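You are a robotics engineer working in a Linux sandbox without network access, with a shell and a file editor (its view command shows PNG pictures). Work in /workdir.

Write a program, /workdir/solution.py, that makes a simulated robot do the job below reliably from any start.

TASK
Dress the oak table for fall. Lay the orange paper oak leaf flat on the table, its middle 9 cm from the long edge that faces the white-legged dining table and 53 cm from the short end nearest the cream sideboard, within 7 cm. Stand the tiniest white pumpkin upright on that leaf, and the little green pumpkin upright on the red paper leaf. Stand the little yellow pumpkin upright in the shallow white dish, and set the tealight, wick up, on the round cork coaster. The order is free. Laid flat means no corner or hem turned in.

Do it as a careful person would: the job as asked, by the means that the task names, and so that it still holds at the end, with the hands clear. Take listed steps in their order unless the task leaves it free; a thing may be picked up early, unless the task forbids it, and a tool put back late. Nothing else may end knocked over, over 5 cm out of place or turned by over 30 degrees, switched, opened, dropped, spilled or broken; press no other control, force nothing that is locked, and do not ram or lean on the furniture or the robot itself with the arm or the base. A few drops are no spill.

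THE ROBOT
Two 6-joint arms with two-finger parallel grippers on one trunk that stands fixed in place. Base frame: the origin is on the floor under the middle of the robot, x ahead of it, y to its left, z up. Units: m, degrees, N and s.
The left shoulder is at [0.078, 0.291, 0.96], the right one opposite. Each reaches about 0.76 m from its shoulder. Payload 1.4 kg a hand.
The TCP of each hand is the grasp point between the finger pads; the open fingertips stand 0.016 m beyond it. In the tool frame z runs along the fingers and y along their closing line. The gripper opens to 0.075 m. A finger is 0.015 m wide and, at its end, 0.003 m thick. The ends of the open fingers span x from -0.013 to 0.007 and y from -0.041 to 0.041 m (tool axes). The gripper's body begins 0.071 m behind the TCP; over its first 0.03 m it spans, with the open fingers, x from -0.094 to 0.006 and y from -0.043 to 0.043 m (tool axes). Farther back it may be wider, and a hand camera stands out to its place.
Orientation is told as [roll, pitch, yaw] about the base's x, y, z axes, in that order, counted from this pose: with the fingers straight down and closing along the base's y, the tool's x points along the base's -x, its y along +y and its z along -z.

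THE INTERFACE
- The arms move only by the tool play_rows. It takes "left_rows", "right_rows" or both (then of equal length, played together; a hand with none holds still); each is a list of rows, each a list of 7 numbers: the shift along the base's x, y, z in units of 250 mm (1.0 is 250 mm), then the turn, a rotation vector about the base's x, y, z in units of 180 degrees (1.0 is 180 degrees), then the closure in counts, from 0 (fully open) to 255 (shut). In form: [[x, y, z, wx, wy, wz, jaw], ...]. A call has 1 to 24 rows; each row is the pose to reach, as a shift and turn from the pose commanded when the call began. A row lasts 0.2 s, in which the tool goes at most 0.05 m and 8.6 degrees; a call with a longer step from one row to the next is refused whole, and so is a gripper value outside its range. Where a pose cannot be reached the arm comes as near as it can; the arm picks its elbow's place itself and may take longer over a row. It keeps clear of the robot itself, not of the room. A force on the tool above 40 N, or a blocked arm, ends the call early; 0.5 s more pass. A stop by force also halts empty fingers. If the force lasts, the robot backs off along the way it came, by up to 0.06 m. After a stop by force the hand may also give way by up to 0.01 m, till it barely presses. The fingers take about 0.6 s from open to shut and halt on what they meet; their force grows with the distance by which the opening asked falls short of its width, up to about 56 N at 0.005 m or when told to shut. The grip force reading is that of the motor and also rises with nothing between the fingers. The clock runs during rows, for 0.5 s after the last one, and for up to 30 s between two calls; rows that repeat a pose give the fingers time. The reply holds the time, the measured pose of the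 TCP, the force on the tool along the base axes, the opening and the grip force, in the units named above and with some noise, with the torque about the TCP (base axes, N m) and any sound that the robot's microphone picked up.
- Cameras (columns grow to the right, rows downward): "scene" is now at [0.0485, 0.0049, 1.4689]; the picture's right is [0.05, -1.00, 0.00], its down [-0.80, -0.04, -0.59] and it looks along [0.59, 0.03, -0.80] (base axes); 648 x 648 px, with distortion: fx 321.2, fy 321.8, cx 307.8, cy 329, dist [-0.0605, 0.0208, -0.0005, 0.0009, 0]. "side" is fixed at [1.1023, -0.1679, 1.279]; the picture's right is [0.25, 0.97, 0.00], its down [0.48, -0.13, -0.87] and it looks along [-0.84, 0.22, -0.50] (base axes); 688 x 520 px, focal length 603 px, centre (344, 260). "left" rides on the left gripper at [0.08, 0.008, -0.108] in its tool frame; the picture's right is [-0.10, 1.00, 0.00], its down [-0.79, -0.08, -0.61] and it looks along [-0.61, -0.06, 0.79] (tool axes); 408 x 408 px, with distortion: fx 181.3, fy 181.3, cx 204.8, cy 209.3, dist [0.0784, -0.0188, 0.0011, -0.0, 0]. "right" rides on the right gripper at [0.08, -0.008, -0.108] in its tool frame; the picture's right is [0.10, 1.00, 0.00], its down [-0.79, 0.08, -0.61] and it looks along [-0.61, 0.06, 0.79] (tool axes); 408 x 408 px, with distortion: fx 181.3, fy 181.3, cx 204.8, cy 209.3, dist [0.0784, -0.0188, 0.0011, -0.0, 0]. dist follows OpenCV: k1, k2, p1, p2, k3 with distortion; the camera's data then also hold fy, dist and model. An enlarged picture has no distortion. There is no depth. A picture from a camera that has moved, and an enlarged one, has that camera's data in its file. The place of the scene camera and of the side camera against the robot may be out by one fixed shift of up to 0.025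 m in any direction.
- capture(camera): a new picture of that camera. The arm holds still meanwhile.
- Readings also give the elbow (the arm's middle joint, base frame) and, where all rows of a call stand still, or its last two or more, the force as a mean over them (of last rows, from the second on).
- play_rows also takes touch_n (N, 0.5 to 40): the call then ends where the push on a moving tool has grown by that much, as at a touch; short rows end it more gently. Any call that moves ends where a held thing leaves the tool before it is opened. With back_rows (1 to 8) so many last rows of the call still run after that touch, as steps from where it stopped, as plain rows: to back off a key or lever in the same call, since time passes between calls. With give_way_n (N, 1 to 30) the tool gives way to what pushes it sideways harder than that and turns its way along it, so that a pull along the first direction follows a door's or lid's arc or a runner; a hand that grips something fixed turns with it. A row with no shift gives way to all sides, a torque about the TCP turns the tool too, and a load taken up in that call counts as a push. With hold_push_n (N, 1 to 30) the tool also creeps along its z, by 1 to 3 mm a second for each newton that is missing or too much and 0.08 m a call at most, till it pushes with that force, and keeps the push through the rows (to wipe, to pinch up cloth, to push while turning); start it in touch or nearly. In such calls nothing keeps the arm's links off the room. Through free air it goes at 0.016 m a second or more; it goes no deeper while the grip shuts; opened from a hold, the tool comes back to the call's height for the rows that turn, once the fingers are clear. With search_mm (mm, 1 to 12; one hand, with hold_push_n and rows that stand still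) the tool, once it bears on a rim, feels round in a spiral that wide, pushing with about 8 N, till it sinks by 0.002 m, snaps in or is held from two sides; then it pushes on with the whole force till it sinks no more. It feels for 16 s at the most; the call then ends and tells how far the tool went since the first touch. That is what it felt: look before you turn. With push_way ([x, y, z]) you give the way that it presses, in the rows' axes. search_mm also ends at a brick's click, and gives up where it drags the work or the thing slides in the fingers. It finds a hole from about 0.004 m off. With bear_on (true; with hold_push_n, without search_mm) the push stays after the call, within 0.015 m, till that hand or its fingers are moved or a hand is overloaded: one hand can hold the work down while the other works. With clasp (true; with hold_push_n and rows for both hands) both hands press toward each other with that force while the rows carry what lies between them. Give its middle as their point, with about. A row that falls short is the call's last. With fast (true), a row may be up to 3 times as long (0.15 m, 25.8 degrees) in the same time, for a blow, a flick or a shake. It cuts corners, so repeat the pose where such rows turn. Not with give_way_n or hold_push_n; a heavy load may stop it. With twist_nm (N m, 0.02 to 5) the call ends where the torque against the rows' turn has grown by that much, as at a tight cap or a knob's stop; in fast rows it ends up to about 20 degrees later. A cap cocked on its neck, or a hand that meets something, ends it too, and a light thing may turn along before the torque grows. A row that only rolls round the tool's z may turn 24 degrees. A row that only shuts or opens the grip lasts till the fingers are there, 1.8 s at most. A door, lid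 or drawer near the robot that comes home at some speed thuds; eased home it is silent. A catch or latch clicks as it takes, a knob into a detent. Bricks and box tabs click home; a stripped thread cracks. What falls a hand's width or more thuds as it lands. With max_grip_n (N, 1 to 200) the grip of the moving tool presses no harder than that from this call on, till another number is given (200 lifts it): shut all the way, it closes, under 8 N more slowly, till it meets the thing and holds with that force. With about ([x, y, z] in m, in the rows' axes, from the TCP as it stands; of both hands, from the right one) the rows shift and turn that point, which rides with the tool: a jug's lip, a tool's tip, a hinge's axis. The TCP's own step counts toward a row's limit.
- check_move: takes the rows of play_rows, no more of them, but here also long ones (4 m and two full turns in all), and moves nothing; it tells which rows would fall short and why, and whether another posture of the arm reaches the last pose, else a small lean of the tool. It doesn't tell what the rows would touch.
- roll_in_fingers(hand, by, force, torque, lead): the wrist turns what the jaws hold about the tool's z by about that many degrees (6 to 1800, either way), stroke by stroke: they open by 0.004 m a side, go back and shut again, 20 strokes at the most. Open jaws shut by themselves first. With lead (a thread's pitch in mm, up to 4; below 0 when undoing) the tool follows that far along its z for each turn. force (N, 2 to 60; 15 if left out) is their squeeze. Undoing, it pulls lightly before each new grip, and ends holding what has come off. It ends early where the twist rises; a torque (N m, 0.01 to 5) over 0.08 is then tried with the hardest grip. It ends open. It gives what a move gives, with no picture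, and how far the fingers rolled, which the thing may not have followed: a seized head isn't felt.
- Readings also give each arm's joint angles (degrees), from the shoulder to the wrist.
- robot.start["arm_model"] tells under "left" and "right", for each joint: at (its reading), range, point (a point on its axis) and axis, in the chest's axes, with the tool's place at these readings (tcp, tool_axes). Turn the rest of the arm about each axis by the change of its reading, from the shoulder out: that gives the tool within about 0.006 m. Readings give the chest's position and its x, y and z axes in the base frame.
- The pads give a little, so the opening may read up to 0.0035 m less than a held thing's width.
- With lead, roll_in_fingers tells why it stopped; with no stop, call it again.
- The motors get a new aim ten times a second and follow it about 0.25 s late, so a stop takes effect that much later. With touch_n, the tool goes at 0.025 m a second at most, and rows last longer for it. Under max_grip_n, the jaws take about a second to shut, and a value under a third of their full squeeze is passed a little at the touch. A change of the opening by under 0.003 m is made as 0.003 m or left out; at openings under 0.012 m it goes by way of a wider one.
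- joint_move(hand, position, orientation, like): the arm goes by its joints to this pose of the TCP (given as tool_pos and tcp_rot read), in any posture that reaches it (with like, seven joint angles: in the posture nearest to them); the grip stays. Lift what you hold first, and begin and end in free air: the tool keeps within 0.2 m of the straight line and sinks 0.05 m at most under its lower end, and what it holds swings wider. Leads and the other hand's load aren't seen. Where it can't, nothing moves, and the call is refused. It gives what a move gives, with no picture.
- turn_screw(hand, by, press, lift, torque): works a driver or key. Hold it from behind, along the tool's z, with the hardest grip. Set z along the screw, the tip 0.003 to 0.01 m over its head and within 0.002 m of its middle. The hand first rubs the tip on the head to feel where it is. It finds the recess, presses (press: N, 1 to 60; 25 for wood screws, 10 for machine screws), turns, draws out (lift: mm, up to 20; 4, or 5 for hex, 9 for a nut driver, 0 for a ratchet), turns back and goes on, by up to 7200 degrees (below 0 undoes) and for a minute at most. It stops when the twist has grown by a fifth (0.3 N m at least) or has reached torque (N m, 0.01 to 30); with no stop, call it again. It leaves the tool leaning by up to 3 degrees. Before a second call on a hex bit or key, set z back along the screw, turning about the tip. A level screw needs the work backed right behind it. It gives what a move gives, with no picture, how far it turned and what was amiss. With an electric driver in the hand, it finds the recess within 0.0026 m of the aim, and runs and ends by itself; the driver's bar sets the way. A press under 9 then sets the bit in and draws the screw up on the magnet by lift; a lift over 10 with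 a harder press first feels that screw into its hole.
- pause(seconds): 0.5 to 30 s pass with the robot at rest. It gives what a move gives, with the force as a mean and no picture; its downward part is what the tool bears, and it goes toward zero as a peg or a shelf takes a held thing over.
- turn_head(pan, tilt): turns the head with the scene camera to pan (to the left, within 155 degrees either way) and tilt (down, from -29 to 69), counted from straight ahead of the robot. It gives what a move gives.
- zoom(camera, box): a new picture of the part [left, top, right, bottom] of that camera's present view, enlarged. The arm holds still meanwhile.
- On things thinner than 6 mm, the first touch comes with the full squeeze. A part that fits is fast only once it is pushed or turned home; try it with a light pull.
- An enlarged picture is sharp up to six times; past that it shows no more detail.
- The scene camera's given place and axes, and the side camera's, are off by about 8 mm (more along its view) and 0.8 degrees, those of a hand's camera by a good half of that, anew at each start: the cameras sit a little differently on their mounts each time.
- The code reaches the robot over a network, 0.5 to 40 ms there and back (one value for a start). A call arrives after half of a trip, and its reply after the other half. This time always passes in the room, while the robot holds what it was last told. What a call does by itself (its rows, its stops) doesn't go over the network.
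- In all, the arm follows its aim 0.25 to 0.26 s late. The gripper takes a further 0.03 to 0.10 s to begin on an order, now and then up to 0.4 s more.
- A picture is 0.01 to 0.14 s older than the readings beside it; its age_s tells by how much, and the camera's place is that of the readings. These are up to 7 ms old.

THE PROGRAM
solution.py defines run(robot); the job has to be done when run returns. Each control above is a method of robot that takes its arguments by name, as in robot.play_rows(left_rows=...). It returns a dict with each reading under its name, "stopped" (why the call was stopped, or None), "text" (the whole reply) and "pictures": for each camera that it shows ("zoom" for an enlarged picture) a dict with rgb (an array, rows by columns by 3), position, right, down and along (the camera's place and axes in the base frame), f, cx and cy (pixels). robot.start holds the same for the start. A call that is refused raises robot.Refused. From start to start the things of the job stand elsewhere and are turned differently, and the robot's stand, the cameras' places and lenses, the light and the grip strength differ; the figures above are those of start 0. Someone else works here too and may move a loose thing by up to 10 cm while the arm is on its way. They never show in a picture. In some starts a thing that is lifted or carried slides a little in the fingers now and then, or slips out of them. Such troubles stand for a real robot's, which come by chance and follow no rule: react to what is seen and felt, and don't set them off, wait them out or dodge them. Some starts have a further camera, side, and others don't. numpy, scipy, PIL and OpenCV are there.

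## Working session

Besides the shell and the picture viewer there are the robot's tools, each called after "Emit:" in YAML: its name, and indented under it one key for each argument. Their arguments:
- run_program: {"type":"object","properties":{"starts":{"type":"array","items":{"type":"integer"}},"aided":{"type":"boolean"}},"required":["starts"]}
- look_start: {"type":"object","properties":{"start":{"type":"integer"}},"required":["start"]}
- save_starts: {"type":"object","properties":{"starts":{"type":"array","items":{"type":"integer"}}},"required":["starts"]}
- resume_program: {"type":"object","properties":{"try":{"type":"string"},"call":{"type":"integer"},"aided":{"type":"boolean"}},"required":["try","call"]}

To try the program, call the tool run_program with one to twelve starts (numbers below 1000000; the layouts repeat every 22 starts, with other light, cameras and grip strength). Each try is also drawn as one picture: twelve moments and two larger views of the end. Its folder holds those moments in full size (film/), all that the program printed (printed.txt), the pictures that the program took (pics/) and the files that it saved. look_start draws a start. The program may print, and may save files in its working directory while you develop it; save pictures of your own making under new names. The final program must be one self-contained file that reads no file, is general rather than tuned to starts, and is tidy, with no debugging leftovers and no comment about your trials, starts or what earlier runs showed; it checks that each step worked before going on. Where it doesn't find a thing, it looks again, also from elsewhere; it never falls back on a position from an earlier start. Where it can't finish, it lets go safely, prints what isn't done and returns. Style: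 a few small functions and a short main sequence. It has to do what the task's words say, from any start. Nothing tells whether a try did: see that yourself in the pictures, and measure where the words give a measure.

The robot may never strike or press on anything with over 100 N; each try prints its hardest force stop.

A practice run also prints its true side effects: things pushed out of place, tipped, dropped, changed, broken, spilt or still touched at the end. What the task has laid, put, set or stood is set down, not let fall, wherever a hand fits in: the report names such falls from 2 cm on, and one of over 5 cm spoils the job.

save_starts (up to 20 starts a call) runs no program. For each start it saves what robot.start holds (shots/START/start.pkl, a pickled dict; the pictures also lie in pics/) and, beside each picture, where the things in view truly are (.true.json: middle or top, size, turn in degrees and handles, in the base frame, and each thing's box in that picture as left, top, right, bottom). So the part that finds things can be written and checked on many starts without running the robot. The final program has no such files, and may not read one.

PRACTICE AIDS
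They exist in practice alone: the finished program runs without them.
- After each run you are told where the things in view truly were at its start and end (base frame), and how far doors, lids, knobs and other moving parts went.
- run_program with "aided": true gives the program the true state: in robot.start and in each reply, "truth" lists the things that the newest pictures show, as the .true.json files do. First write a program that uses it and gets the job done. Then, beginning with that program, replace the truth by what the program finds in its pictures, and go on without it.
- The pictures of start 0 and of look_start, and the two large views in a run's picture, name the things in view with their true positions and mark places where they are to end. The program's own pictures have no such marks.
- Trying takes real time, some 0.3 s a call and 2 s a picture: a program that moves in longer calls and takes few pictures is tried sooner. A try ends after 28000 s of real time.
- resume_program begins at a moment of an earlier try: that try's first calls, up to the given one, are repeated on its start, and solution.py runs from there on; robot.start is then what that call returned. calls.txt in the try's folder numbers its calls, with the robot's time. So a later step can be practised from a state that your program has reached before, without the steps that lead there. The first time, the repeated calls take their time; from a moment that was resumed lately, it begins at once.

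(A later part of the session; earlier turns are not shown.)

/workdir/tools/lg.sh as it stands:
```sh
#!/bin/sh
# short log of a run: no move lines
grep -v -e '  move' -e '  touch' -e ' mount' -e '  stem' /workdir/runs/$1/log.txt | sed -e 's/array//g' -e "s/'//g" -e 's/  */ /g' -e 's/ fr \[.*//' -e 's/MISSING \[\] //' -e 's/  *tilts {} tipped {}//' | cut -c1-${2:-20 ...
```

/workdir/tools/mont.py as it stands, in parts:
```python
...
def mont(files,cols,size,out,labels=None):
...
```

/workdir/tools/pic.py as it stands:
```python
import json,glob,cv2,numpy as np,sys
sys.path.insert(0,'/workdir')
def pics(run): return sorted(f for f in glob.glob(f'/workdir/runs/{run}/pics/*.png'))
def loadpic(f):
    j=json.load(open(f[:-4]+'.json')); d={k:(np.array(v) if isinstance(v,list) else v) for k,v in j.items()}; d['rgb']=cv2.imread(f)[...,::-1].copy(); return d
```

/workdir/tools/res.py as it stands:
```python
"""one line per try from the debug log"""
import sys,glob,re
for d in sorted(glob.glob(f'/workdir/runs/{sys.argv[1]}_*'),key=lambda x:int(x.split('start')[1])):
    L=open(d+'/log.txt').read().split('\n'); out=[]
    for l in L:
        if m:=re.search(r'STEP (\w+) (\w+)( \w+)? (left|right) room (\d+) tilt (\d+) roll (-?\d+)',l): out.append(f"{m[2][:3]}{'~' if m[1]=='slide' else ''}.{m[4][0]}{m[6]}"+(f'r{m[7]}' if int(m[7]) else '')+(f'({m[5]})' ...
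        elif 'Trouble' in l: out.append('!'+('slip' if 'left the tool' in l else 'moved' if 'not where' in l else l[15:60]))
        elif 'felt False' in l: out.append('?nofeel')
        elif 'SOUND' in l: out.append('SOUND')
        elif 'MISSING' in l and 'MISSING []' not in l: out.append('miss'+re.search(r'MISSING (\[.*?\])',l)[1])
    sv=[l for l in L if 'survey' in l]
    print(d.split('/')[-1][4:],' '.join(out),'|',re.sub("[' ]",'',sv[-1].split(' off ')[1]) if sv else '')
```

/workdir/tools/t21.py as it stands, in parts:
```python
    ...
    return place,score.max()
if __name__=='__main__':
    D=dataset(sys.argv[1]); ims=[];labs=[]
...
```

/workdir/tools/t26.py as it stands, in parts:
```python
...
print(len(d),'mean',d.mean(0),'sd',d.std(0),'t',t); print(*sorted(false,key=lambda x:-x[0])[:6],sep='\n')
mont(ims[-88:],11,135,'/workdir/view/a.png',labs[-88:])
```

Emit:
run_program:
  starts: [10,9,4,19,12,5,7,8]
  aided: true

```text
start 10: the program ran to its end; ended at 684 s after 430 calls; force stops 0; side effects: none; picture: runs/016_start10/film.png
truly, at the start (base frame, m): paper oak leaf middle [0.759, -0.229, 0.78], its own corners [[0.849, -0.201, 0.78], [0.698, -0.197, 0.78], [0.715, -0.276, 0.78], [0.819, -0.256, 0.78]], 100% lying open; table edge near the pumpkin candle top [0.629, -0.106, 0.78], turned -135.0 degrees; tiny white pumpkin middle [0.606, -0.025, 0.806], turned 36.0 degrees; tealight middle [0.774, -0.011, 0.788], turned -38.0 degrees; coaster top [0.679, 0.184, 0.786], turned -135.0 degrees; little green pumpkin middle [0.563, 0.16, 0.813], turned 131.0 degrees; red paper leaf middle [0.477, 0.322, 0.78], its own corners [[0.529, 0.402, 0.78], [0.411, 0.305, 0.78], [0.476, 0.257, 0.78], [0.541, 0.338, 0.78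]], 100% lying open; little yellow pumpkin middle [0.335, 0.238, 0.811], turned 122.0 degrees; candle dish top [0.431, 0.106, 0.786], turned -135.0 degrees; white candle dish middle [0.431, 0.106, 0.79], turned -135.0 degrees; coaster middle [0.679, 0.184, 0.783], turned -135.0 degrees
truly, at the end (base frame, m): paper oak leaf middle [0.658, -0.119, 0.78], its own corners [[0.749, -0.092, 0.78], [0.598, -0.087, 0.78], [0.613, -0.166, 0.78], [0.718, -0.148, 0.78]], 100% lying open; table edge near the pumpkin candle top [0.629, -0.106, 0.78], turned -135.0 degrees; tiny white pumpkin middle [0.657, -0.117, 0.806], turned 15.0 degrees; tealight middle [0.775, -0.011, 0.788], turned -38.0 degrees; coaster top [0.679, 0.184, 0.786], turned -135.0 degrees; little green pumpkin middle [0.481, 0.322, 0.813], turned 156.0 degrees; red paper leaf middle [0.478, 0.322, 0.78], its own corners [[0.529, 0.402, 0.78], [0.411, 0.305, 0.78], [0.476, 0.257, 0.78], [0.541, 0.338, 0.78]], 100% lying open; little yellow pumpkin middle [0.431, 0.105, 0.817], turned 177.0 degrees; candle dish top [0.431, 0.106, 0.786], turned -135.0 degrees
truly, parts that move: lighter trigger slides from 0 (shut) to 9 (open) mm: -0 at the start, -0 to -0 on the way, -0 at the end; lighter gas slider slides from 0 (shut) to 12 (open) mm: 0 at the start, 0 to 0 on the way, 0 at the end
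Not in place: tealight.

start 9: the program ran to its end; ended at 278 s after 198 calls; force stops 0; side effects: none; picture: runs/016_start9/film.png
truly, at the start (base frame, m): paper oak leaf middle [0.424, -0.349, 0.78], its own corners [[0.509, -0.393, 0.78], [0.404, -0.283, 0.78], [0.36, -0.351, 0.78], [0.448, -0.411, 0.78]], 100% lying open; table edge near the pumpkin candle top [0.42, -0.17, 0.78], turned 180.0 degrees; tiny white pumpkin middle [0.509, -0.125, 0.806], turned 4.0 degrees; tealight middle [0.662, -0.164, 0.788], turned 11.0 degrees; coaster top [0.66, 0.0, 0.786], turned 180.0 degrees; little green pumpkin middle [0.71, 0.122, 0.813], turned -67.0 degrees; red paper leaf middle [0.615, 0.24, 0.78], its own corners [[0.708, 0.26, 0.78], [0.556, 0.275, 0.78], [0.568, 0.196, 0.78], [0.672, 0.206, 0.78]], 100% lying open; little yellow pumpkin middle [0.445, 0.273, 0.811], turned -92.0 degrees; candle dish top [0.43, 0.12, 0.786], turned 180.0 degrees; white candle dish middle [0.43, 0.12, 0.79], turned 180.0 degrees; blue pumpkin lid middle [0.395, -0.53, 0.822], turned 144.0 degrees; brown carved bookend middle [0.604, -0.378, 0.878], turned 180.0 degrees; coaster middle [0.66, 0.0, 0.783], turned 180.0 degrees
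truly, at the end (base frame, m): paper oak leaf middle [0.433, -0.211, 0.78], its own corners [[0.518, -0.253, 0.78], [0.411, -0.147, 0.78], [0.369, -0.215, 0.78], [0.458, -0.273, 0.78]], 100% lying open; table edge near the pumpkin candle top [0.42, -0.17, 0.78], turned 180.0 degrees; tiny white pumpkin middle [0.423, -0.21, 0.806], turned 0.0 degrees; tealight middle [0.663, -0.006, 0.794], turned 14.0 degrees; coaster top [0.664, 0.003, 0.786], turned 180.0 degrees; little green pumpkin middle [0.625, 0.241, 0.813], turned -100.0 degrees; red paper leaf middle [0.618, 0.239, 0.78], its own corners [[0.711, 0.26, 0.78], [0.559, 0.273, 0.78], [0.572, 0.194, 0.78], [0.675, 0.206, 0.78]], 100% lying open; little yellow pumpkin middle [0.427, 0.115, 0.817], turned -113.0 degrees; candle dish top [0.43, 0.12, 0.786], turned 180.0 degrees
The table is dressed.

start 4: the program ran to its end; ended at 346 s after 238 calls; force stops 0; side effects: none; picture: runs/016_start4/film.png
truly, at the start (base frame, m): paper oak leaf middle [0.474, -0.349, 0.78], its own corners [[0.559, -0.393, 0.78], [0.454, -0.283, 0.78], [0.41, -0.351, 0.78], [0.498, -0.411, 0.78]], 100% lying open; table edge near the pumpkin candle top [0.47, -0.17, 0.78], turned 180.0 degrees; tiny white pumpkin middle [0.596, -0.023, 0.806], turned -25.0 degrees; tealight middle [0.721, -0.166, 0.788], turned -175.0 degrees; coaster top [0.71, 0.0, 0.786], turned 180.0 degrees; little green pumpkin middle [0.711, 0.113, 0.813], turned -53.0 degrees; red paper leaf middle [0.665, 0.24, 0.78], its own corners [[0.758, 0.26, 0.78], [0.606, 0.275, 0.78], [0.618, 0.196, 0.78], [0.722, 0.206, 0.78]], 100% lying open; little yellow pumpkin middle [0.444, 0.281, 0.811], turned -103.0 degrees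; candle dish top [0.48, 0.12, 0.786], turned 180.0 degrees; white candle dish middle [0.48, 0.12, 0.79], turned 180.0 degrees
truly, at the end (base frame, m): paper oak leaf middle [0.478, -0.169, 0.78], its own corners [[0.562, -0.213, 0.78], [0.457, -0.104, 0.78], [0.414, -0.171, 0.78], [0.501, -0.231, 0.78]], 100% lying open; table edge near the pumpkin candle top [0.47, -0.17, 0.78], turned 180.0 degrees; tiny white pumpkin middle [0.489, -0.165, 0.806], turned -38.0 degrees; tealight middle [0.696, -0.004, 0.794], turned -164.0 degrees; coaster top [0.711, 0.001, 0.786], turned 180.0 degrees; little green pumpkin middle [0.666, 0.233, 0.813], turned -43.0 degrees; red paper leaf middle [0.667, 0.239, 0.78], its own corners [[0.76, 0.26, 0.78], [0.608, 0.273, 0.78], [0.621, 0.194, 0.78], [0.724, 0.206, 0.78]], 100% lying open; little yellow pumpkin middle [0.48, 0.118, 0.817], turned -130.0 degrees; candle dish top [0.48, 0.12, 0.786], turned 180.0 degrees
Trouble: the yellow pumpkin is not where it was thought to be
The table is dressed.

start 19: the program ran to its end; ended at 270 s after 208 calls; force stops 0; side effects: none; picture: runs/016_start19/film.png
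truly, at the start (base frame, m): paper oak leaf middle [0.617, 0.054, 0.78], its own corners [[0.708, 0.082, 0.78], [0.557, 0.086, 0.78], [0.573, 0.007, 0.78], [0.678, 0.026, 0.78]], 100% lying open; table edge near the pumpkin candle top [0.488, 0.177, 0.78], turned -135.0 degrees; tiny white pumpkin middle [0.448, 0.344, 0.806], turned 104.0 degrees; tealight middle [0.507, 0.296, 0.788], turned -57.0 degrees; coaster top [0.537, 0.467, 0.786], turned -135.0 degrees; little green pumpkin middle [0.498, 0.594, 0.813], turned -25.0 degrees; red paper leaf middle [0.336, 0.605, 0.78], its own corners [[0.388, 0.685, 0.78], [0.27, 0.588, 0.78], [0.334, 0.54, 0.78], [0.4, 0.621, 0.78]], 100% lying open; little yellow pumpkin middle [0.203, 0.523, 0.811], turned -37.0 degrees; candle dish top [0.29, 0.389, 0.786], turned -135.0 degrees; white candle dish middle [0.29, 0.389, 0.79], turned -135.0 degrees; coaster middle [0.537, 0.467, 0.783], turned -135.0 degrees
truly, at the end (base frame, m): paper oak leaf middle [0.493, 0.176, 0.78], its own corners [[0.584, 0.204, 0.78], [0.432, 0.209, 0.78], [0.448, 0.13, 0.78], [0.553, 0.148, 0.78]], 100% lying open; table edge near the pumpkin candle top [0.488, 0.177, 0.78], turned -135.0 degrees; tiny white pumpkin middle [0.489, 0.171, 0.806], turned 82.0 degrees; tealight middle [0.533, 0.465, 0.794], turned -17.0 degrees; coaster top [0.537, 0.467, 0.786], turned -135.0 degrees; little green pumpkin middle [0.342, 0.607, 0.813], turned -10.0 degrees; red paper leaf middle [0.336, 0.605, 0.78], its own corners [[0.388, 0.685, 0.78], [0.27, 0.588, 0.78], [0.334, 0.541, 0.78], [0.4, 0.621, 0.78]], 100% lying open; little yellow pumpkin middle [0.29, 0.386, 0.817], turned -3.0 degrees; candle dish top [0.29, 0.389, 0.786], turned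 -135.0 degrees
truly, parts that move: lighter gas slider slides from 0 (shut) to 12 (open) mm: 0 at the start, 0 to 0 on the way, 0 at the end
The table is dressed.

start 12: the program ran to its end; ended at 319 s after 225 calls; force stops 0; side effects: none; picture: runs/016_start12/film.png
truly, at the start (base frame, m): paper oak leaf middle [0.475, -0.299, 0.78], its own corners [[0.559, -0.343, 0.78], [0.454, -0.233, 0.78], [0.41, -0.3, 0.78], [0.498, -0.361, 0.78]], 100% lying open; table edge near the pumpkin candle top [0.47, -0.12, 0.78], turned -180.0 degrees; tiny white pumpkin middle [0.596, 0.109, 0.806], turned 176.0 degrees; tealight middle [0.624, -0.033, 0.788], turned 88.0 degrees; coaster top [0.71, 0.05, 0.786], turned -180.0 degrees; little green pumpkin middle [0.703, 0.18, 0.813], turned 94.0 degrees; red paper leaf middle [0.665, 0.29, 0.78], its own corners [[0.758, 0.31, 0.78], [0.606, 0.325, 0.78], [0.618, 0.246, 0.78], [0.722, 0.257, 0.78]], 100% lying open; little yellow pumpkin middle [0.42, 0.321, 0.811], turned 64.0 degrees; candle dish top [0.48, 0.17, 0.786], turned -180.0 degrees; white candle dish middle [0.48, 0.17, 0.79], turned -180.0 degrees
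truly, at the end (base frame, m): paper oak leaf middle [0.485, -0.127, 0.78], its own corners [[0.569, -0.171, 0.78], [0.465, -0.061, 0.78], [0.421, -0.129, 0.78], [0.509, -0.189, 0.78]], 100% lying open; table edge near the pumpkin candle top [0.47, -0.12, 0.78], turned -180.0 degrees; tiny white pumpkin middle [0.48, -0.133, 0.806], turned 161.0 degrees; tealight middle [0.697, 0.057, 0.794], turned 118.0 degrees; coaster top [0.71, 0.051, 0.786], turned 180.0 degrees; little green pumpkin middle [0.668, 0.285, 0.813], turned 123.0 degrees; red paper leaf middle [0.666, 0.29, 0.78], its own corners [[0.759, 0.31, 0.78], [0.607, 0.324, 0.78], [0.619, 0.245, 0.78], [0.723, 0.257, 0.78]], 100% lying open; little yellow pumpkin middle [0.485, 0.164, 0.817], turned 62.0 degrees; candle dish top [0.48, 0.17, 0.786], turned -180.0 degrees
Trouble: the left arm stopped in row 5 (left hand): the held thing left the tool; the commanded pose is now the measured one
The table is dressed.

start 5: the program ran to its end; ended at 289 s after 200 calls; force stops 0; side effects: none; picture: runs/016_start5/film.png
truly, at the start (base frame, m): paper oak leaf middle [0.424, -0.349, 0.78], its own corners [[0.509, -0.393, 0.78], [0.404, -0.283, 0.78], [0.36, -0.351, 0.78], [0.448, -0.411, 0.78]], 100% lying open; table edge near the pumpkin candle top [0.42, -0.17, 0.78], turned 180.0 degrees; tiny white pumpkin middle [0.519, -0.008, 0.806], turned 72.0 degrees; tealight middle [0.503, -0.146, 0.788], turned 138.0 degrees; coaster top [0.66, 0.0, 0.786], turned 180.0 degrees; little green pumpkin middle [0.592, 0.098, 0.813], turned -95.0 degrees; red paper leaf middle [0.615, 0.24, 0.78], its own corners [[0.708, 0.26, 0.78], [0.556, 0.275, 0.78], [0.568, 0.196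, 0.78], [0.672, 0.206, 0.78]], 100% lying open; little yellow pumpkin middle [0.495, 0.259, 0.811], turned 87.0 degrees; candle dish top [0.43, 0.12, 0.786], turned 180.0 degrees; white candle dish middle [0.43, 0.12, 0.79], turned 180.0 degrees; brown carved bookend middle [0.604, -0.378, 0.878], turned 180.0 degrees; blue pumpkin lid middle [0.395, -0.53, 0.822], turned 144.0 degrees
truly, at the end (base frame, m): paper oak leaf middle [0.434, -0.176, 0.78], its own corners [[0.517, -0.222, 0.78], [0.415, -0.111, 0.78], [0.37, -0.177, 0.78], [0.456, -0.239, 0.78]], 100% lying open; table edge near the pumpkin candle top [0.42, -0.17, 0.78], turned 180.0 degrees; tiny white pumpkin middle [0.437, -0.17, 0.806], turned 58.0 degrees; tealight middle [0.659, 0.001, 0.794], turned 155.0 degrees; coaster top [0.66, 0.0, 0.786], turned 180.0 degrees; little green pumpkin middle [0.616, 0.24, 0.813], turned -101.0 degrees; red paper leaf middle [0.618, 0.24, 0.78], its own corners [[0.711, 0.259, 0.78], [0.559, 0.275, 0.78], [0.57, 0.196, 0.78], [0.674, 0.206, 0.78]], 100% lying open; little yellow pumpkin middle [0.43, 0.113, 0.817], turned 46.0 degrees; candle dish top [0.43, 0.12, 0.786], turned 180.0 degrees
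The table is dressed.

start 7: the program ran to its end; ended at 603 s after 390 calls; force stops 0; side effects: none; picture: runs/016_start7/film.png
truly, at the start (base frame, m): paper oak leaf middle [0.424, -0.349, 0.78], its own corners [[0.509, -0.393, 0.78], [0.404, -0.283, 0.78], [0.36, -0.351, 0.78], [0.448, -0.411, 0.78]], 100% lying open; table edge near the pumpkin candle top [0.42, -0.17, 0.78], turned 180.0 degrees; tiny white pumpkin middle [0.46, -0.039, 0.806], turned 38.0 degrees; tealight middle [0.686, -0.178, 0.788], turned -148.0 degrees; coaster top [0.66, 0.0, 0.786], turned 180.0 degrees; little green pumpkin middle [0.646, 0.123, 0.813], turned -65.0 degrees; red paper leaf middle [0.615, 0.24, 0.78], its own corners [[0.708, 0.26, 0.78], [0.556, 0.275, 0.78], [0.568, 0.196, 0.78], [0.672, 0.206, 0.78]], 100% lying open; little yellow pumpkin middle [0.432, 0.303, 0.811], turned -161.0 degrees; candle dish top [0.43, 0.12, 0.786], turned 180.0 degrees; white candle dish middle [0.43, 0.12, 0.79], turned 180.0 degrees; brown carved bookend middle [0.604, -0.378, 0.878], turned 180.0 degrees; coaster middle [0.66, 0.0, 0.783], turned 180.0 degrees; blue pumpkin lid middle [0.395, -0.53, 0.822], turned 144.0 degrees
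truly, at the end (base frame, m): paper oak leaf middle [0.43, -0.181, 0.78], its own corners [[0.514, -0.226, 0.78], [0.411, -0.116, 0.78], [0.366, -0.182, 0.78], [0.453, -0.244, 0.78]], 100% lying open; table edge near the pumpkin candle top [0.42, -0.17, 0.78], turned 180.0 degrees; tiny white pumpkin middle [0.433, -0.173, 0.806], turned 25.0 degrees; tealight middle [0.783, -0.196, 0.788], turned -149.0 degrees; coaster top [0.66, 0.0, 0.786], turned 180.0 degrees; little green pumpkin middle [0.622, 0.234, 0.813], turned -55.0 degrees; red paper leaf middle [0.616, 0.24, 0.78], its own corners [[0.709, 0.259, 0.78], [0.557, 0.275, 0.78], [0.569, 0.196, 0.78], [0.672, 0.206, 0.78]], 100% lying open; little yellow pumpkin middle [0.429, 0.116, 0.817], turned 172.0 degrees; candle dish top [0.43, 0.12, 0.786], turned 180.0 degrees
truly, parts that move: lighter gas slider slides from 0 (shut) to 12 (open) mm: 0 at the start, 0 to 0 on the way, 0 at the end; lighter trigger slides from 0 (shut) to 9 (open) mm: -0 at the start, -0 to -0 on the way, -0 at the end
Trouble: the tealight is not where it was thought to be
Not in place: tealight.

start 8: the program ran to its end; ended at 288 s after 202 calls; force stops 0; side effects: none; picture: runs/016_start8/film.png
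truly, at the start (base frame, m): paper oak leaf middle [0.424, -0.349, 0.78], its own corners [[0.509, -0.393, 0.78], [0.404, -0.283, 0.78], [0.36, -0.351, 0.78], [0.448, -0.411, 0.78]], 100% lying open; table edge near the pumpkin candle top [0.42, -0.17, 0.78], turned 180.0 degrees; tiny white pumpkin middle [0.445, -0.031, 0.806], turned -7.0 degrees; tealight middle [0.606, -0.155, 0.788], turned 152.0 degrees; coaster top [0.66, 0.0, 0.786], turned 180.0 degrees; little green pumpkin middle [0.634, 0.108, 0.813], turned -171.0 degrees; red paper leaf middle [0.615, 0.24, 0.78], its own corners [[0.708, 0.26, 0.78], [0.556, 0.275, 0.78], [0.568, 0.196, 0.78], [0.672, 0.206, 0.78]], 100% lying open; little yellow pumpkin middle [0.444, 0.281, 0.811], turned 143.0 degrees; candle dish top [0.43, 0.12, 0.786], turned 180.0 degrees; white candle dish middle [0.43, 0.12, 0.79], turned 180.0 degrees; brown carved bookend middle [0.604, -0.378, 0.878], turned 180.0 degrees; blue pumpkin lid middle [0.395, -0.53, 0.822], turned 144.0 degrees; coaster middle [0.66, 0.0, 0.783], turned 180.0 degrees
truly, at the end (base frame, m): paper oak leaf middle [0.434, -0.17, 0.78], its own corners [[0.518, -0.214, 0.78], [0.414, -0.104, 0.78], [0.37, -0.171, 0.78], [0.457, -0.232, 0.78]], 100% lying open; table edge near the pumpkin candle top [0.42, -0.17, 0.78], turned 180.0 degrees; tiny white pumpkin middle [0.444, -0.173, 0.806], turned -23.0 degrees; tealight middle [0.654, -0.005, 0.794], turned 164.0 degrees; coaster top [0.66, 0.0, 0.786], turned 180.0 degrees; little green pumpkin middle [0.619, 0.238, 0.813], turned -139.0 degrees; red paper leaf middle [0.617, 0.239, 0.78], its own corners [[0.71, 0.26, 0.78], [0.558, 0.273, 0.78], [0.571, 0.194, 0.78], [0.674, 0.206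, 0.78]], 100% lying open; little yellow pumpkin middle [0.435, 0.126, 0.817], turned 122.0 degrees; candle dish top [0.43, 0.12, 0.786], turned 180.0 degrees
The table is dressed.
```

```bash
cd /workdir && python3 tools/res.py 016; tools/lg.sh 016_start10 220 | sed -n '/STEP slide tealight/,$p' | head -40; tools/lg.sh 016_start7 220 | head -24;  grep -h " stem " runs/016*/log.txt | awk '{print $4, $NF}' | sort | uniq -c | sort -k2,2 -k3,3n | awk '{printf "%s:%s×%s ",$2,$3,$1}'
```

```text
start4 gre.l50r30 oak~.r20 whi.r35 yel.l20 !moved yel.l20 tea.r50(9) miss['tealight'] | {tea:9000,gre:7,oak:7,whi:14,yel:3}tilts{}tipped{}
start5 tea.r46 gre.l25 oak~.r20 whi.r20 yel.l20 | {tea:2,gre:2,oak:8,whi:9,yel:7}tilts{}tipped{}
start7 tea.r46 !moved gre.l35 oak~.r20 whi.r20 yel.l20 tea~.r54r45 tea~.r54r45 tea~.r56r45 tea~.r56r45 tea~.r56r45 tea~.r56r45 tea~.r56r45 | {tea:230,gre:14,oak:18,whi:11,yel:4}tilts{}tipped{}
start8 tea.r44 gre.l35 oak~.r20 whi.r20 yel.l20 | {tea:7,gre:10,oak:12,whi:9,yel:7}tilts{}tipped{}
start9 tea.r44 gre.l50 oak~.r15 whi.r20 yel.l20 | {tea:9,gre:16,oak:37,whi:8,yel:6}tilts{}tipped{}
start10 gre.l15 yel.l20 oak~.r46(7) oak~.r48(7) whi.r40 tea~.r66r-90(10) tea~.r62r-90 tea~.r64r-90 tea~.r64r-90 tea~.r64r-90 tea~.r64r-90 tea~.r64r-90 tea~.r64r-90 | {tea:218,gre:6,oak:26,whi:3,yel:2}tilts{}tipped{}
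start12 tea.l48 gre.l48 oak~.r25 whi.l35 yel.l20 !slip yel.l20 | {tea:14,gre:9,oak:12,whi:7,yel:8}tilts{}tipped{}
start19 tea.l20 gre.l20 oak~.l30 whi.l15 yel.l5 | {tea:4,gre:14,oak:8,whi:5,yel:4}tilts{}tipped{}
[189 281s] STEP slide tealight right room 10 tilt 66 roll -90 from [753.8 -16. 804.2] to [565.5 -23.2 780. ]
[193 296s] spot tealight (([ -5. , -12.5, 27. ]), dz 27.6, vs true, ([-8., -6.])) q [1.0]
[195 298s] spot tealight (([ 1.2, -2.1, -1.5]), dz 26.2, vs true, ([-7., -9.])) q [1.0]
[200 302s] felt True z 844.2
[205 312s] fingers 0.075 w 74.5 0.1
[218 330s] survey shift [-1.4 6.9 3.5] yel[-10. -6.] gre[-8. -8.] coa[-9. -8.] oak[-11. -10.] dis[-9. -5.] red[ -8. -11.] tea[-7. -9.] whi[-7. -9.] off {tea: 218, gre: 5, oak: 26, whi: 3, yel: 2}
[218 330s] STEP slide tealight right room 12 tilt 62 roll -90 from [750.1 -29.6 805.3] to [582.9 -16.6 780. ]
[222 346s] spot tealight (([-0.1, 4.1, 23.5]), dz 24.4, vs true, ([-7., -5.])) q [1.0]
[224 347s] spot tealight (([0.7, 1.6, 0.4]), dz 24.8, vs true, ([-6., -3.])) q [1.0]
[235 356s] felt True z 823.6
[239 365s] fingers 0.075 w 75.1 0.1
[250 382s] survey shift [-0.8 12.6 3.5] yel[-9. 0.] gre[-7. -2.] coa[-8. -3.] oak[-10. -4.] dis[-8. 1.] red[-8. -5.] whi[-6. -4.] tea[-7. -2.] off {tea: 218, gre: 5, oak: 26, whi: 4, yel: 2}
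[250 382s] STEP slide tealight right room 13 tilt 64 roll -90 from [750.3 -24.3 804.4] to [562.2 -31.9 780. ]
[254 398s] spot tealight (([-0.3, -3.1, 27.1]), dz 27.5, vs true, ([-7., -6.])) q [1.0]
[256 399s] spot tealight (([ 0.9, 2.6, -1.4]), dz 26.1, vs true, ([-6., -3.])) q [1.0]
[267 407s] felt True z 823.6
[272 418s] fingers 0.075 w 74.8 0.1
[285 436s] survey shift [-0.2 12.1 3.5] yel[-9. -0.] gre[-7. -3.] coa[-8. -3.] oak[-9. -5.] dis[-7. 0.] red[-7. -6.] tea[-6. -3.] whi[-6. -4.] off {tea: 218, gre: 5, oak: 26, whi: 3, yel: 2}
[285 436s] STEP slide tealight right room 12 tilt 64 roll -90 from [751.2 -24.3 804.7] to [584.2 -11.3 780. ]
[289 452s] spot tealight (([-1.3, -1.9, 26.8]), dz 27.4, vs true, ([-7., -5.])) q [1.0]
[291 453s] spot tealight (([ 0.6, 2.6, -2.3]), dz 25.1, vs true, ([-6., -3.])) q [1.0]
[302 462s] felt True z 823.3
[306 471s] fingers 0.075 w 75.1 0.0
[317 488s] survey shift [-0.8 12.8 3.5] yel[-9. 0.] gre[-7. -2.] coa[-8. -2.] oak[-10. -4.] dis[-8. 1.] red[-8. -5.] whi[-6. -4.] tea[-6. -2.] off {tea: 218, gre: 5, oak: 26, whi: 3, yel: 2}
[317 488s] STEP slide tealight right room 13 tilt 64 roll -90 from [750.7 -24.2 804.4] to [562.2 -31.8 780. ]
[321 503s] spot tealight (([-0.2, -4.3, 26.6]), dz 27.0, vs true, ([-7., -7.])) q [1.0]
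[323 504s] spot tealight (([ 0.4, 2.9, -2.2]), dz 24.9, vs true, ([-6., -4.])) q [1.0]
[330 510s] felt True z 834.4
[335 521s] fingers 0.075 w 74.5 0.0
[346 537s] survey shift [-0.7 11.4 3.5] yel[-9. -1.] gre[-7. -3.] coa[-8. -4.] oak[-10. -5.] dis[-8. -1.] red[-8. -7.] whi[-7. -5.] tea[-6. -4.] off {tea: 218, gre: 5, oak: 26, whi: 3, yel: 2}
[346 537s] STEP slide tealight right room 13 tilt 64 roll -90 from [750.6 -25.4 804.4] to [562.4 -33.2 780. ]
[350 553s] spot tealight (([-0.3, -3.3, 26.9]), dz 27.4, vs true, ([-7., -7.])) q [1.0]
[352 554s] spot tealight (([ 0.9, 4. , -1.4]), dz 26.0, vs true, ([-6., -3.])) q [1.0]
[363 563s] felt True z 822.8
[368 573s] fingers 0.075 w 74.8 0.1
[379 590s] survey shift [-0.2 12.1 3.5] yel[-9. -0.] gre[-6. -3.] coa[-8. -3.] oak[-9. -4.] dis[-7. 0.] red[-8. -6.] whi[-6. -4.] tea[-7. -3.] off {tea: 218, gre: 5, oak: 26, whi: 3, yel: 2}
[379 590s] STEP slide tealight right room 13 tilt 64 roll -90 from [751.2 -24.8 804.4] to [562.9 -32.5 780. ]
[383 606s] spot tealight (([-0.9, -3.7, 27.1]), dz 27.6, vs true, ([-8., -7.])) q [1.0]
[385 607s] spot tealight (([ 0.7, 3.7, -3. ]), dz 24.6, vs true, ([-7., -3.])) q [0.96]
[388 610s] felt True z 846.3
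[32 33s] survey shift [ 0. 0. -13.4] yel[6. 5.] gre[6. 8.] dis[8. 8.] coa[ 6. 10.] oak[10. 11.] red[6. 6.] whi[8. 8.] tea[ 7. 12.] off {tea: 178, gre: 119, oak: 179, whi: 309, yel: 180}
[38 52s] spot dish (([-11.7, -6.8, 4.2]), dz 4.6, vs true, ([-4., 1.])) q [0.92]
[45 55s] survey shift [-11.7 -6.8 -13.4] yel[-6. -2.] gre[-6. 2.] tea[-5. 5.] dis[-4. 1.] coa[-6. 3.] oak[-2. 4.] whi[-4. 1.] red[-6. -1.] off {tea: 178, gre: 119, oak: 179, whi: 309, yel: 180}
[45 55s] STEP carry tealight right room 18 tilt 46 roll 0 from [ 672.5 -171.9 795.9] to [654.3 3.2 786. ]
[48 66s] spot tealight (([-1.9, 1.1, 11.4]), dz 11.7, vs true, ([-7., 6.])) q [1.0]
[50 67s] spot tealight None q [0.54]
PRINT Trouble: the tealight is not where it was thought to be
[61 81s] survey shift [-11.7 -6.8 -13.4] yel[-6. -2.] gre[-6. 2.] tea[-6. 6.] dis[-4. 1.] coa[-6. 3.] oak[-2. 4.] red[-6. -1.] whi[-4. 1.] off {tea: 221, gre: 119, oak: 179, whi: 309, yel: 180}
[61 81s] STEP carry green pumpkin left room 24 tilt 35 roll 0 from [637.1 125.6 807.1] to [609.3 239.2 780. ]
[64 92s] spot green pumpkin (([ 4.8, -1.4, -3.5]), dz -4.7, vs true, ([-1., 0.])) q [1.0]
[66 94s] spot green pumpkin (([ 1.8, -1.3, 0.3]), dz -4.4, vs true, ([ 1., -1.])) q [1.0]
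[68 95s] spot green pumpkin (([-0.4, -1.8, 0.3]), dz -4.1, vs true, ([ 0., -3.])) q [1.0]
[71 99s] fingers 0 w 62.1 8.2
[80 108s] felt True z 801.6
[82 109s] fingers 0.075 w 75.0 0.0
[95 126s] survey shift [ -5.5 -11.2 -13.4] yel[ 0. -6.] gre[ 1. -3.] dis[ 2. -4.] coa[ 0. -1.] oak[ 4. -0.] whi[ 3. -3.] tea[1. 1.] red[-7. -7.] off {tea: 221, gre: 14, oak: 179, whi: 309, yel: 180}
[95 126s] STEP slide oak leaf right room 24 tilt 20 roll 0 from [ 419.3 -325.8 794. ] to [ 422.3 -170.3 780. ]
[104 141s] felt True z 799.0
[108 150s] fingers 0.075 w 75.0 0.1
[118 162s] survey shift [ -5.5 -11.2 -13.4] yel[ 0. -6.] gre[ 1. -4.] dis[ 2. -4.] coa[ 1. -1.] oak[ 4. -3.] whi[ 3. -3.] tea[0. 1.] red[-6. -7.] off {tea: 221, gre: 13, oak: 18, whi: 145, yel: 180}
[118 162s] STEP carry white pumpkin right room 24 tilt 20 roll 0 from [460.7 -43.9 802.3] to [ 433.2 -184.2 780. ]
[121 179s] spot white pumpkin (([-7. , 11.4, 9.9]), dz 8.1, vs true, ([-4., 8.])) q [0.96]
[123 181s] spot white pumpkin (([-2.7, -0.1, 0.2]), dz 8.3, vs true, ([-7., 8.])) q [0.92]
[125 182s] spot white pumpkin (([ 0.1, -0.7, -0.6]), dz 7.7, vs true, ([-6., 7.])) q [0.92]
green:0×19 green:2×36 green:4×12 green:5×2 green:6×4 white:0×44 white:2×16 white:3×13 yellow:0×28 yellow:2×16 yellow:3×1 yellow:4×16 yellow:5×8 yellow:13×1 yellow:20×3 
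```

View /workdir/runs/016_start10/film.png

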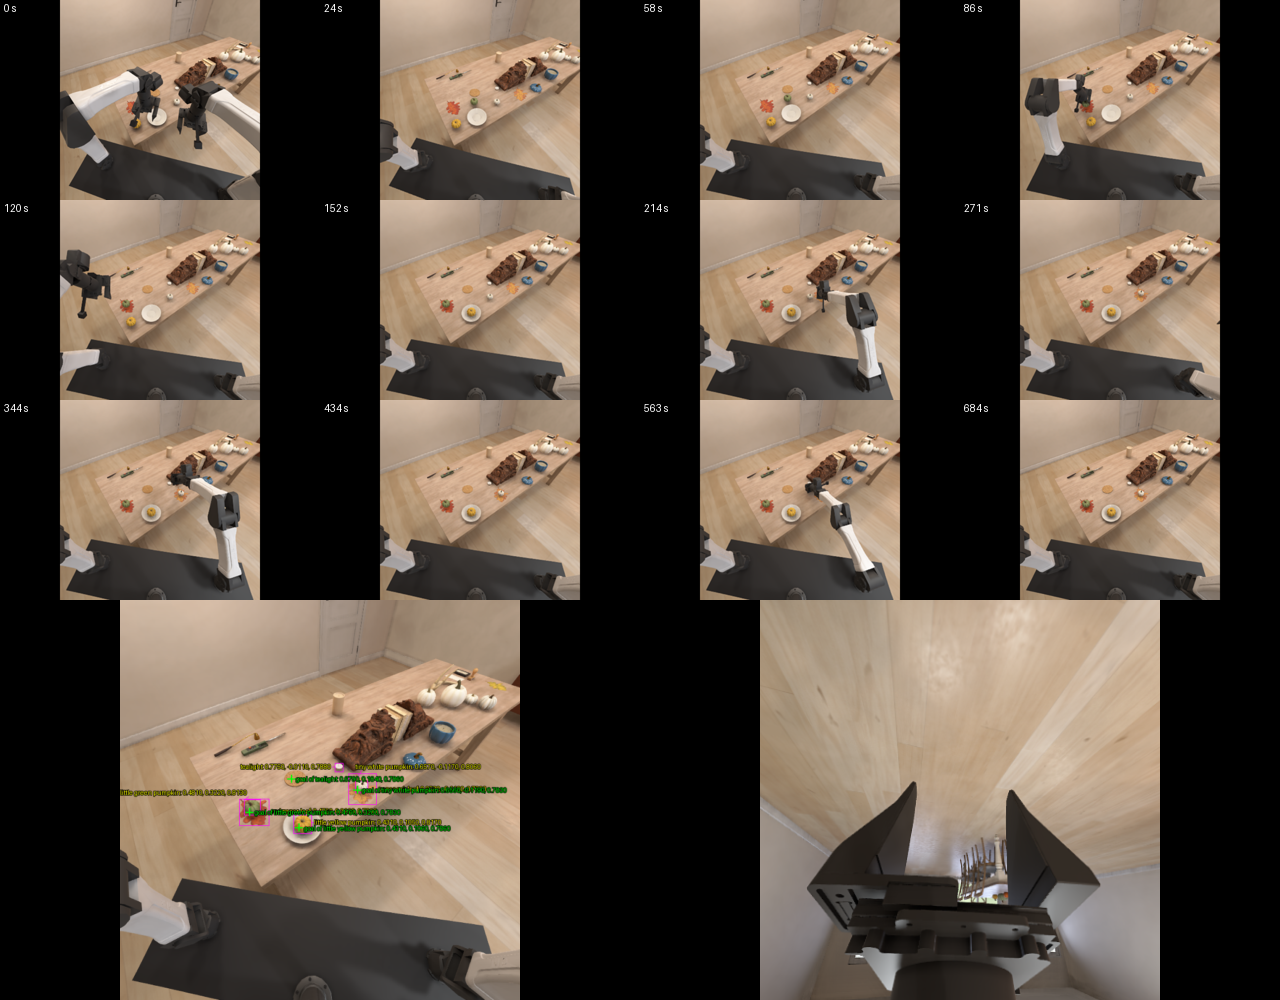

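```bash
cd /workdir && sed -n '/^\[250 /,/^\[285 /p' runs/016_start10/log.txt | grep -v -e ' stem' -e survey | sed -e 's/array//g' -e 's/  */ /g' | cut -c1-170; echo; tools/lg.sh 016_start7 200 | sed -n '/STEP slide tealight/,$p' | grep -v survey | head -24; sed -n '/STEP slide tealight/,$p' runs/016_start7/log.txt | grep -v -e ' stem' -e survey | sed -e 's/array//g' -e 's/  */ /g' | cut -c1-170 | head -24
```

```text
[250 382s] STEP slide tealight right room 13 tilt 64 roll -90 from [750.3 -24.3 804.4] to [562.2 -31.9 780. ]
[253 398s] move z 885.4 err [ 1.5 -0.4 0.6] dq [-0.07, 0.25, -0.5, 0.05, -0.01, 0.26] F [0.3, 0.8, 1.1] w 0.0
[254 398s] spot tealight (([-0.3, -3.1, 27.1]), 'dz 27.5', 'vs true', ([-7., -6.])) q [1.0]
[255 399s] move z 867.9 err [ 1.3 -0.9 0.6] dq [-0.07, 0.19, -0.42, 0.12, -0.15, -0.02] F [-14.0, -6.0, 2.9] w 0.0
[256 399s] spot tealight (([ 0.9, 2.6, -1.4]), 'dz 26.1', 'vs true', ([-6., -3.])) q [1.0]
[257 400s] move z 849.5 err [-0. -0.8 1.4] dq [-0.07, -0.51, 1.19, -1.18, 0.06, -0.05] F [-13.0, -5.7, 2.6] w 0.0
[258 401s] touch z 846.7 err [ 0.8 -0.7 1.6] dq [-0.09, -0.14, 0.29, -0.55, 0.07, -0.07] F [-8.7, -2.6, 2.2] w 0.0
[259 402s] touch z 844.7 err [ 1.6 -0.1 2.6] dq [-0.07, 0.12, -0.3, -0.42, 0.07, -0.04] F [-7.7, -3.4, 3.4] w 0.0
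[260 402s] touch z 840.3 err [ 1.2 -0.6 1.2] dq [-0.09, 0.15, -0.29, -0.16, 0.07, -0.09] F [-8.7, -3.9, 2.6] w 0.0
[261 403s] touch z 840.7 err [1.5 0.1 4.6] dq [-0.05, -0.11, -0.39, -0.01, 0.04, -0.04] F [-1.8, -0.7, 4.0] w 0.0
[262 404s] touch z 835.4 err [ 1.6 -0.6 2.3] dq [-0.11, 0.14, -0.45, -0.09, 0.09, -0.08] F [0.5, 0.5, 2.2] w 0.0
[263 404s] touch z 829.8 err [ 0.6 -0.9 -0.3] dq [-0.1, 0.14, -0.21, 0.07, 0.1, -0.05] F [-7.6, -4.8, 2.1] w 0.0
[264 405s] touch z 827.1 err [ 0.5 -1.1 -0. ] dq [-0.12, 0.05, -0.19, 0.24, 0.1, -0.07] F [-7.6, -3.7, 1.7] w 0.0
[265 406s] touch z 824.3 err [ 0.2 -1. 0.2] dq [-0.1, -0.13, 0.23, -0.09, 0.09, -0.05] F [-9.4, -4.9, 2.7] w 0.0
[266 407s] touch z 823.6 err [1.8 0.2 2.5] dq [-0.05, 0.36, -0.95, 0.19, 0.03, -0.06] F [-5.2, -2.2, 1.7] w 0.0
[267 407s] touch z 823.6 err [2.6 0.3 5.5] dq [-0.08, 0.2, -1.07, 0.16, 0.08, -0.03] F [-9.3, -4.2, 2.7] w 0.0
[267 407s] felt True z 823.6
[269 414s] touch z 813.4 err [-0.5 -1. -2.2] dq [0.05, 0.18, -0.03, 0.25, -0.35, -0.16] F [2.8, 1.7, -4.9] w 0.0
[270 416s] move z 903.1 err [ 1.1 0.2 -0.3] dq [-0.1, 0.17, -0.32, 0.25, 0.18, -0.09] F [-2.3, -1.4, -2.7] w 0.0
[272 418s] fingers 0.075 w 74.8 0.1 fr [0.16, 0.89, 0.38, 0.39, 0.4, 0.3]
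[275 430s] move z 1065.8 err [-2.7 -0.4 1.1] dq [-0.5, 0.28, -0.44, -0.05, 0.23, -0.27] F [-2.0, -5.2, 3.5] w 74.8

[185 262s] STEP slide tealight right room 23 tilt 54 roll 45 from [ 744. -185.6 804.9] to [577. -68.8 780. ]
[188 276s] spot tealight (([-1.6, 4.6, 16. ]), dz 16.2, vs true, ([-7., 8.])) q [0.96]
[190 277s] spot tealight (([ 4.1, -1.9, -3.6]), dz 12.7, vs true, ([-3., 6.])) q [0.83]
[198 284s] felt True z 817.9
[203 295s] fingers 0.075 w 75.0 0.0
[215 311s] STEP slide tealight right room 19 tilt 54 roll 45 from [ 748.7 -183.8 804.7] to [579.3 -96.1 780. ]
[218 324s] spot tealight (([-2.4, 0.2, 15. ]), dz 15.0, vs true, ([-5., 6.])) q [0.88]
[220 326s] spot tealight (([ 2.2, -2.9, -2.1]), dz 12.8, vs true, ([-3., 3.])) q [0.71]
[228 332s] felt True z 819.1
[233 343s] fingers 0.075 w 75.0 0.1
[243 357s] STEP slide tealight right room 18 tilt 56 roll 45 from [ 752. -186.6 804.3] to [519.3 -68.5 780. ]
[246 370s] spot tealight (([-4.3, 3.5, 15.2]), dz 15.3, vs true, ([-7., 7.])) q [0.92]
[248 372s] spot tealight (([ 6.7, -4.9, -3.3]), dz 12.0, vs true, ([-0., 2.])) q [0.71]
[255 378s] felt True z 820.6
[260 390s] fingers 0.075 w 75.0 0.0
[273 408s] STEP slide tealight right room 18 tilt 56 roll 45 from [ 754.5 -187.7 804.2] to [521.7 -69.8 780. ]
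[276 421s] spot tealight (([-7.8, 4.3, 14.4]), dz 14.4, vs true, ([-7., 6.])) q [0.92]
[278 422s] spot tealight (([ 5.8, -2.1, -1.8]), dz 12.6, vs true, ([-1., 4.])) q [0.83]
[286 429s] felt True z 818.3
[291 441s] fingers 0.075 w 75.0 0.0
[302 457s] STEP slide tealight right room 18 tilt 56 roll 45 from [ 755.7 -186.4 804.3] to [519.7 -67.6 780. ]
[305 470s] spot tealight (([-1. , 2. , 13.7]), dz 13.8, vs true, ([-3., 6.])) q [0.88]
[307 471s] spot tealight (([ 6.2, -5.3, -3.2]), dz 10.6, vs true, ([3., 1.])) q [0.83]
[313 477s] felt True z 821.0
[185 262s] STEP slide tealight right room 23 tilt 54 roll 45 from [ 744. -185.6 804.9] to [577. -68.8 780. ]
[187 276s] move z 886.6 err [1.2 0.8 1.3] dq [-0.01, 0.06, -0.15, -0.28, 0.26, -0.03] F [0.4, -0.3, 3.2] w 0.0
[188 276s] spot tealight (([-1.6, 4.6, 16. ]), 'dz 16.2', 'vs true', ([-7., 8.])) q [0.96]
[189 277s] move z 855.6 err [-0.8 0.7 -1. ] dq [0.03, -0.23, 0.86, -0.85, 0.18, -0.04] F [-9.9, -1.4, 0.7] w 0.0
[190 277s] spot tealight (([ 4.1, -1.9, -3.6]), 'dz 12.7', 'vs true', ([-3., 6.])) q [0.83]
[191 279s] move z 834.4 err [-1.2 -0. -0.9] dq [-0.0, -0.41, 1.04, -0.59, 0.03, 0.24] F [-13.1, -1.9, 1.3] w 0.0
[192 280s] touch z 828.3 err [-0.6 0.1 -4. ] dq [0.0, 0.03, 0.92, -0.98, 0.01, 0.29] F [6.1, 1.7, 0.5] w 0.0
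[193 280s] touch z 824.3 err [-2.1 0.1 -5. ] dq [-0.01, -0.22, 1.47, -1.02, 0.12, 0.21] F [-9.6, -1.2, 1.3] w 0.0
[194 281s] touch z 818.2 err [-2.7 0.1 -8.1] dq [0.03, 0.22, 1.01, -0.57, -0.01, 0.24] F [-4.7, -1.2, 1.1] w 0.0
[195 282s] touch z 819.4 err [-1.3 0.5 -3.9] dq [0.02, -0.02, 0.87, -0.69, 0.08, 0.28] F [6.9, 0.8, -0.1] w 0.0
[196 283s] touch z 818.3 err [-0.6 0.4 -2. ] dq [0.01, -0.15, 0.89, -0.84, 0.06, 0.28] F [-3.7, 0.4, 2.2] w 0.0
[197 283s] touch z 818.1 err [0. 2.1 0.8] dq [0.17, -0.26, 0.61, -0.7, -0.05, 0.21] F [-12.6, -2.1, 3.5] w 0.0
[198 284s] touch z 817.9 err [1.2 1.4 3.6] dq [0.1, -0.39, 0.48, -0.77, -0.04, 0.22] F [-8.0, -2.0, 3.1] w 0.0
[198 284s] felt True z 817.9
[200 291s] touch z 810.2 err [-0.4 0.2 0.3] dq [0.1, -0.07, -0.07, 0.28, -0.21, -0.11] F [5.4, 3.4, -3.7] w 0.0
[201 293s] move z 901.4 err [-0.5 -1.2 1.2] dq [-0.12, -0.36, 0.4, -0.22, 0.11, -0.11] F [-2.0, -1.8, -2.0] w 0.0
[203 295s] fingers 0.075 w 75.0 0.0 fr [0.16, 0.88, 0.69, 0.58, 0.28, 0.34]
[205 306s] move z 1064.6 err [-0.3 -1. -0.1] dq [0.1, 0.11, -0.03, -0.17, -0.08, 0.18] F [0.0, -0.7, -0.8] w 75.0
[215 311s] STEP slide tealight right room 19 tilt 54 roll 45 from [ 748.7 -183.8 804.7] to [579.3 -96.1 780. ]
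[217 324s] move z 884.2 err [-1. 0.5 -0.9] dq [0.09, -0.15, 0.43, -0.24, -0.09, -0.1] F [-3.1, -0.7, 2.3] w 0.0
[218 324s] spot tealight (([-2.4, 0.2, 15. ]), 'dz 15.0', 'vs true', ([-5., 6.])) q [0.88]
[219 326s] move z 854.9 err [-0.5 -0.2 -0.5] dq [0.04, -0.07, 0.18, 0.0, -0.24, 0.13] F [-10.6, -1.5, 0.2] w 0.0
[220 326s] spot tealight (([ 2.2, -2.9, -2.1]), 'dz 12.8', 'vs true', ([-3., 3.])) q [0.71]
[221 327s] move z 835.4 err [ 0.5 0.3 -0.1] dq [0.06, 0.15, -0.24, 0.05, -0.21, 0.17] F [-5.4, -0.8, 1.1] w 0.0
```

```bash
cd /workdir/tools && cat > callpic.py <<'E'
"""callpic.py run:call ... -> montage of the zoom pictures taken at those calls"""
from pic import *; from mont import mont
def zoomfile(run,call):
    zooms=[int(l.split()[0]) for l in open(f'/workdir/runs/{run}/calls.txt') if l.split()[-1]=='zoom']
    return [f for f in pics(run) if 'zoom' in f][zooms.index(call)]
if __name__=='__main__':
    A=[a.split(':') for a in sys.argv[1:]]
    mont([zoomfile(r,int(c)) for r,c in A],min(4,len(A)),400,'/workdir/view/a.png',[r+':'+c for r,c in A])
E
c=$(grep 'spot tealight' ../runs/016_start7/log.txt | sed -n '3,4p' | sed 's/^\[\([0-9]*\).*/016_start7:\1/'); python3 callpic.py 016_start10:254 016_start10:256 $c
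```

```text
(no output)
```

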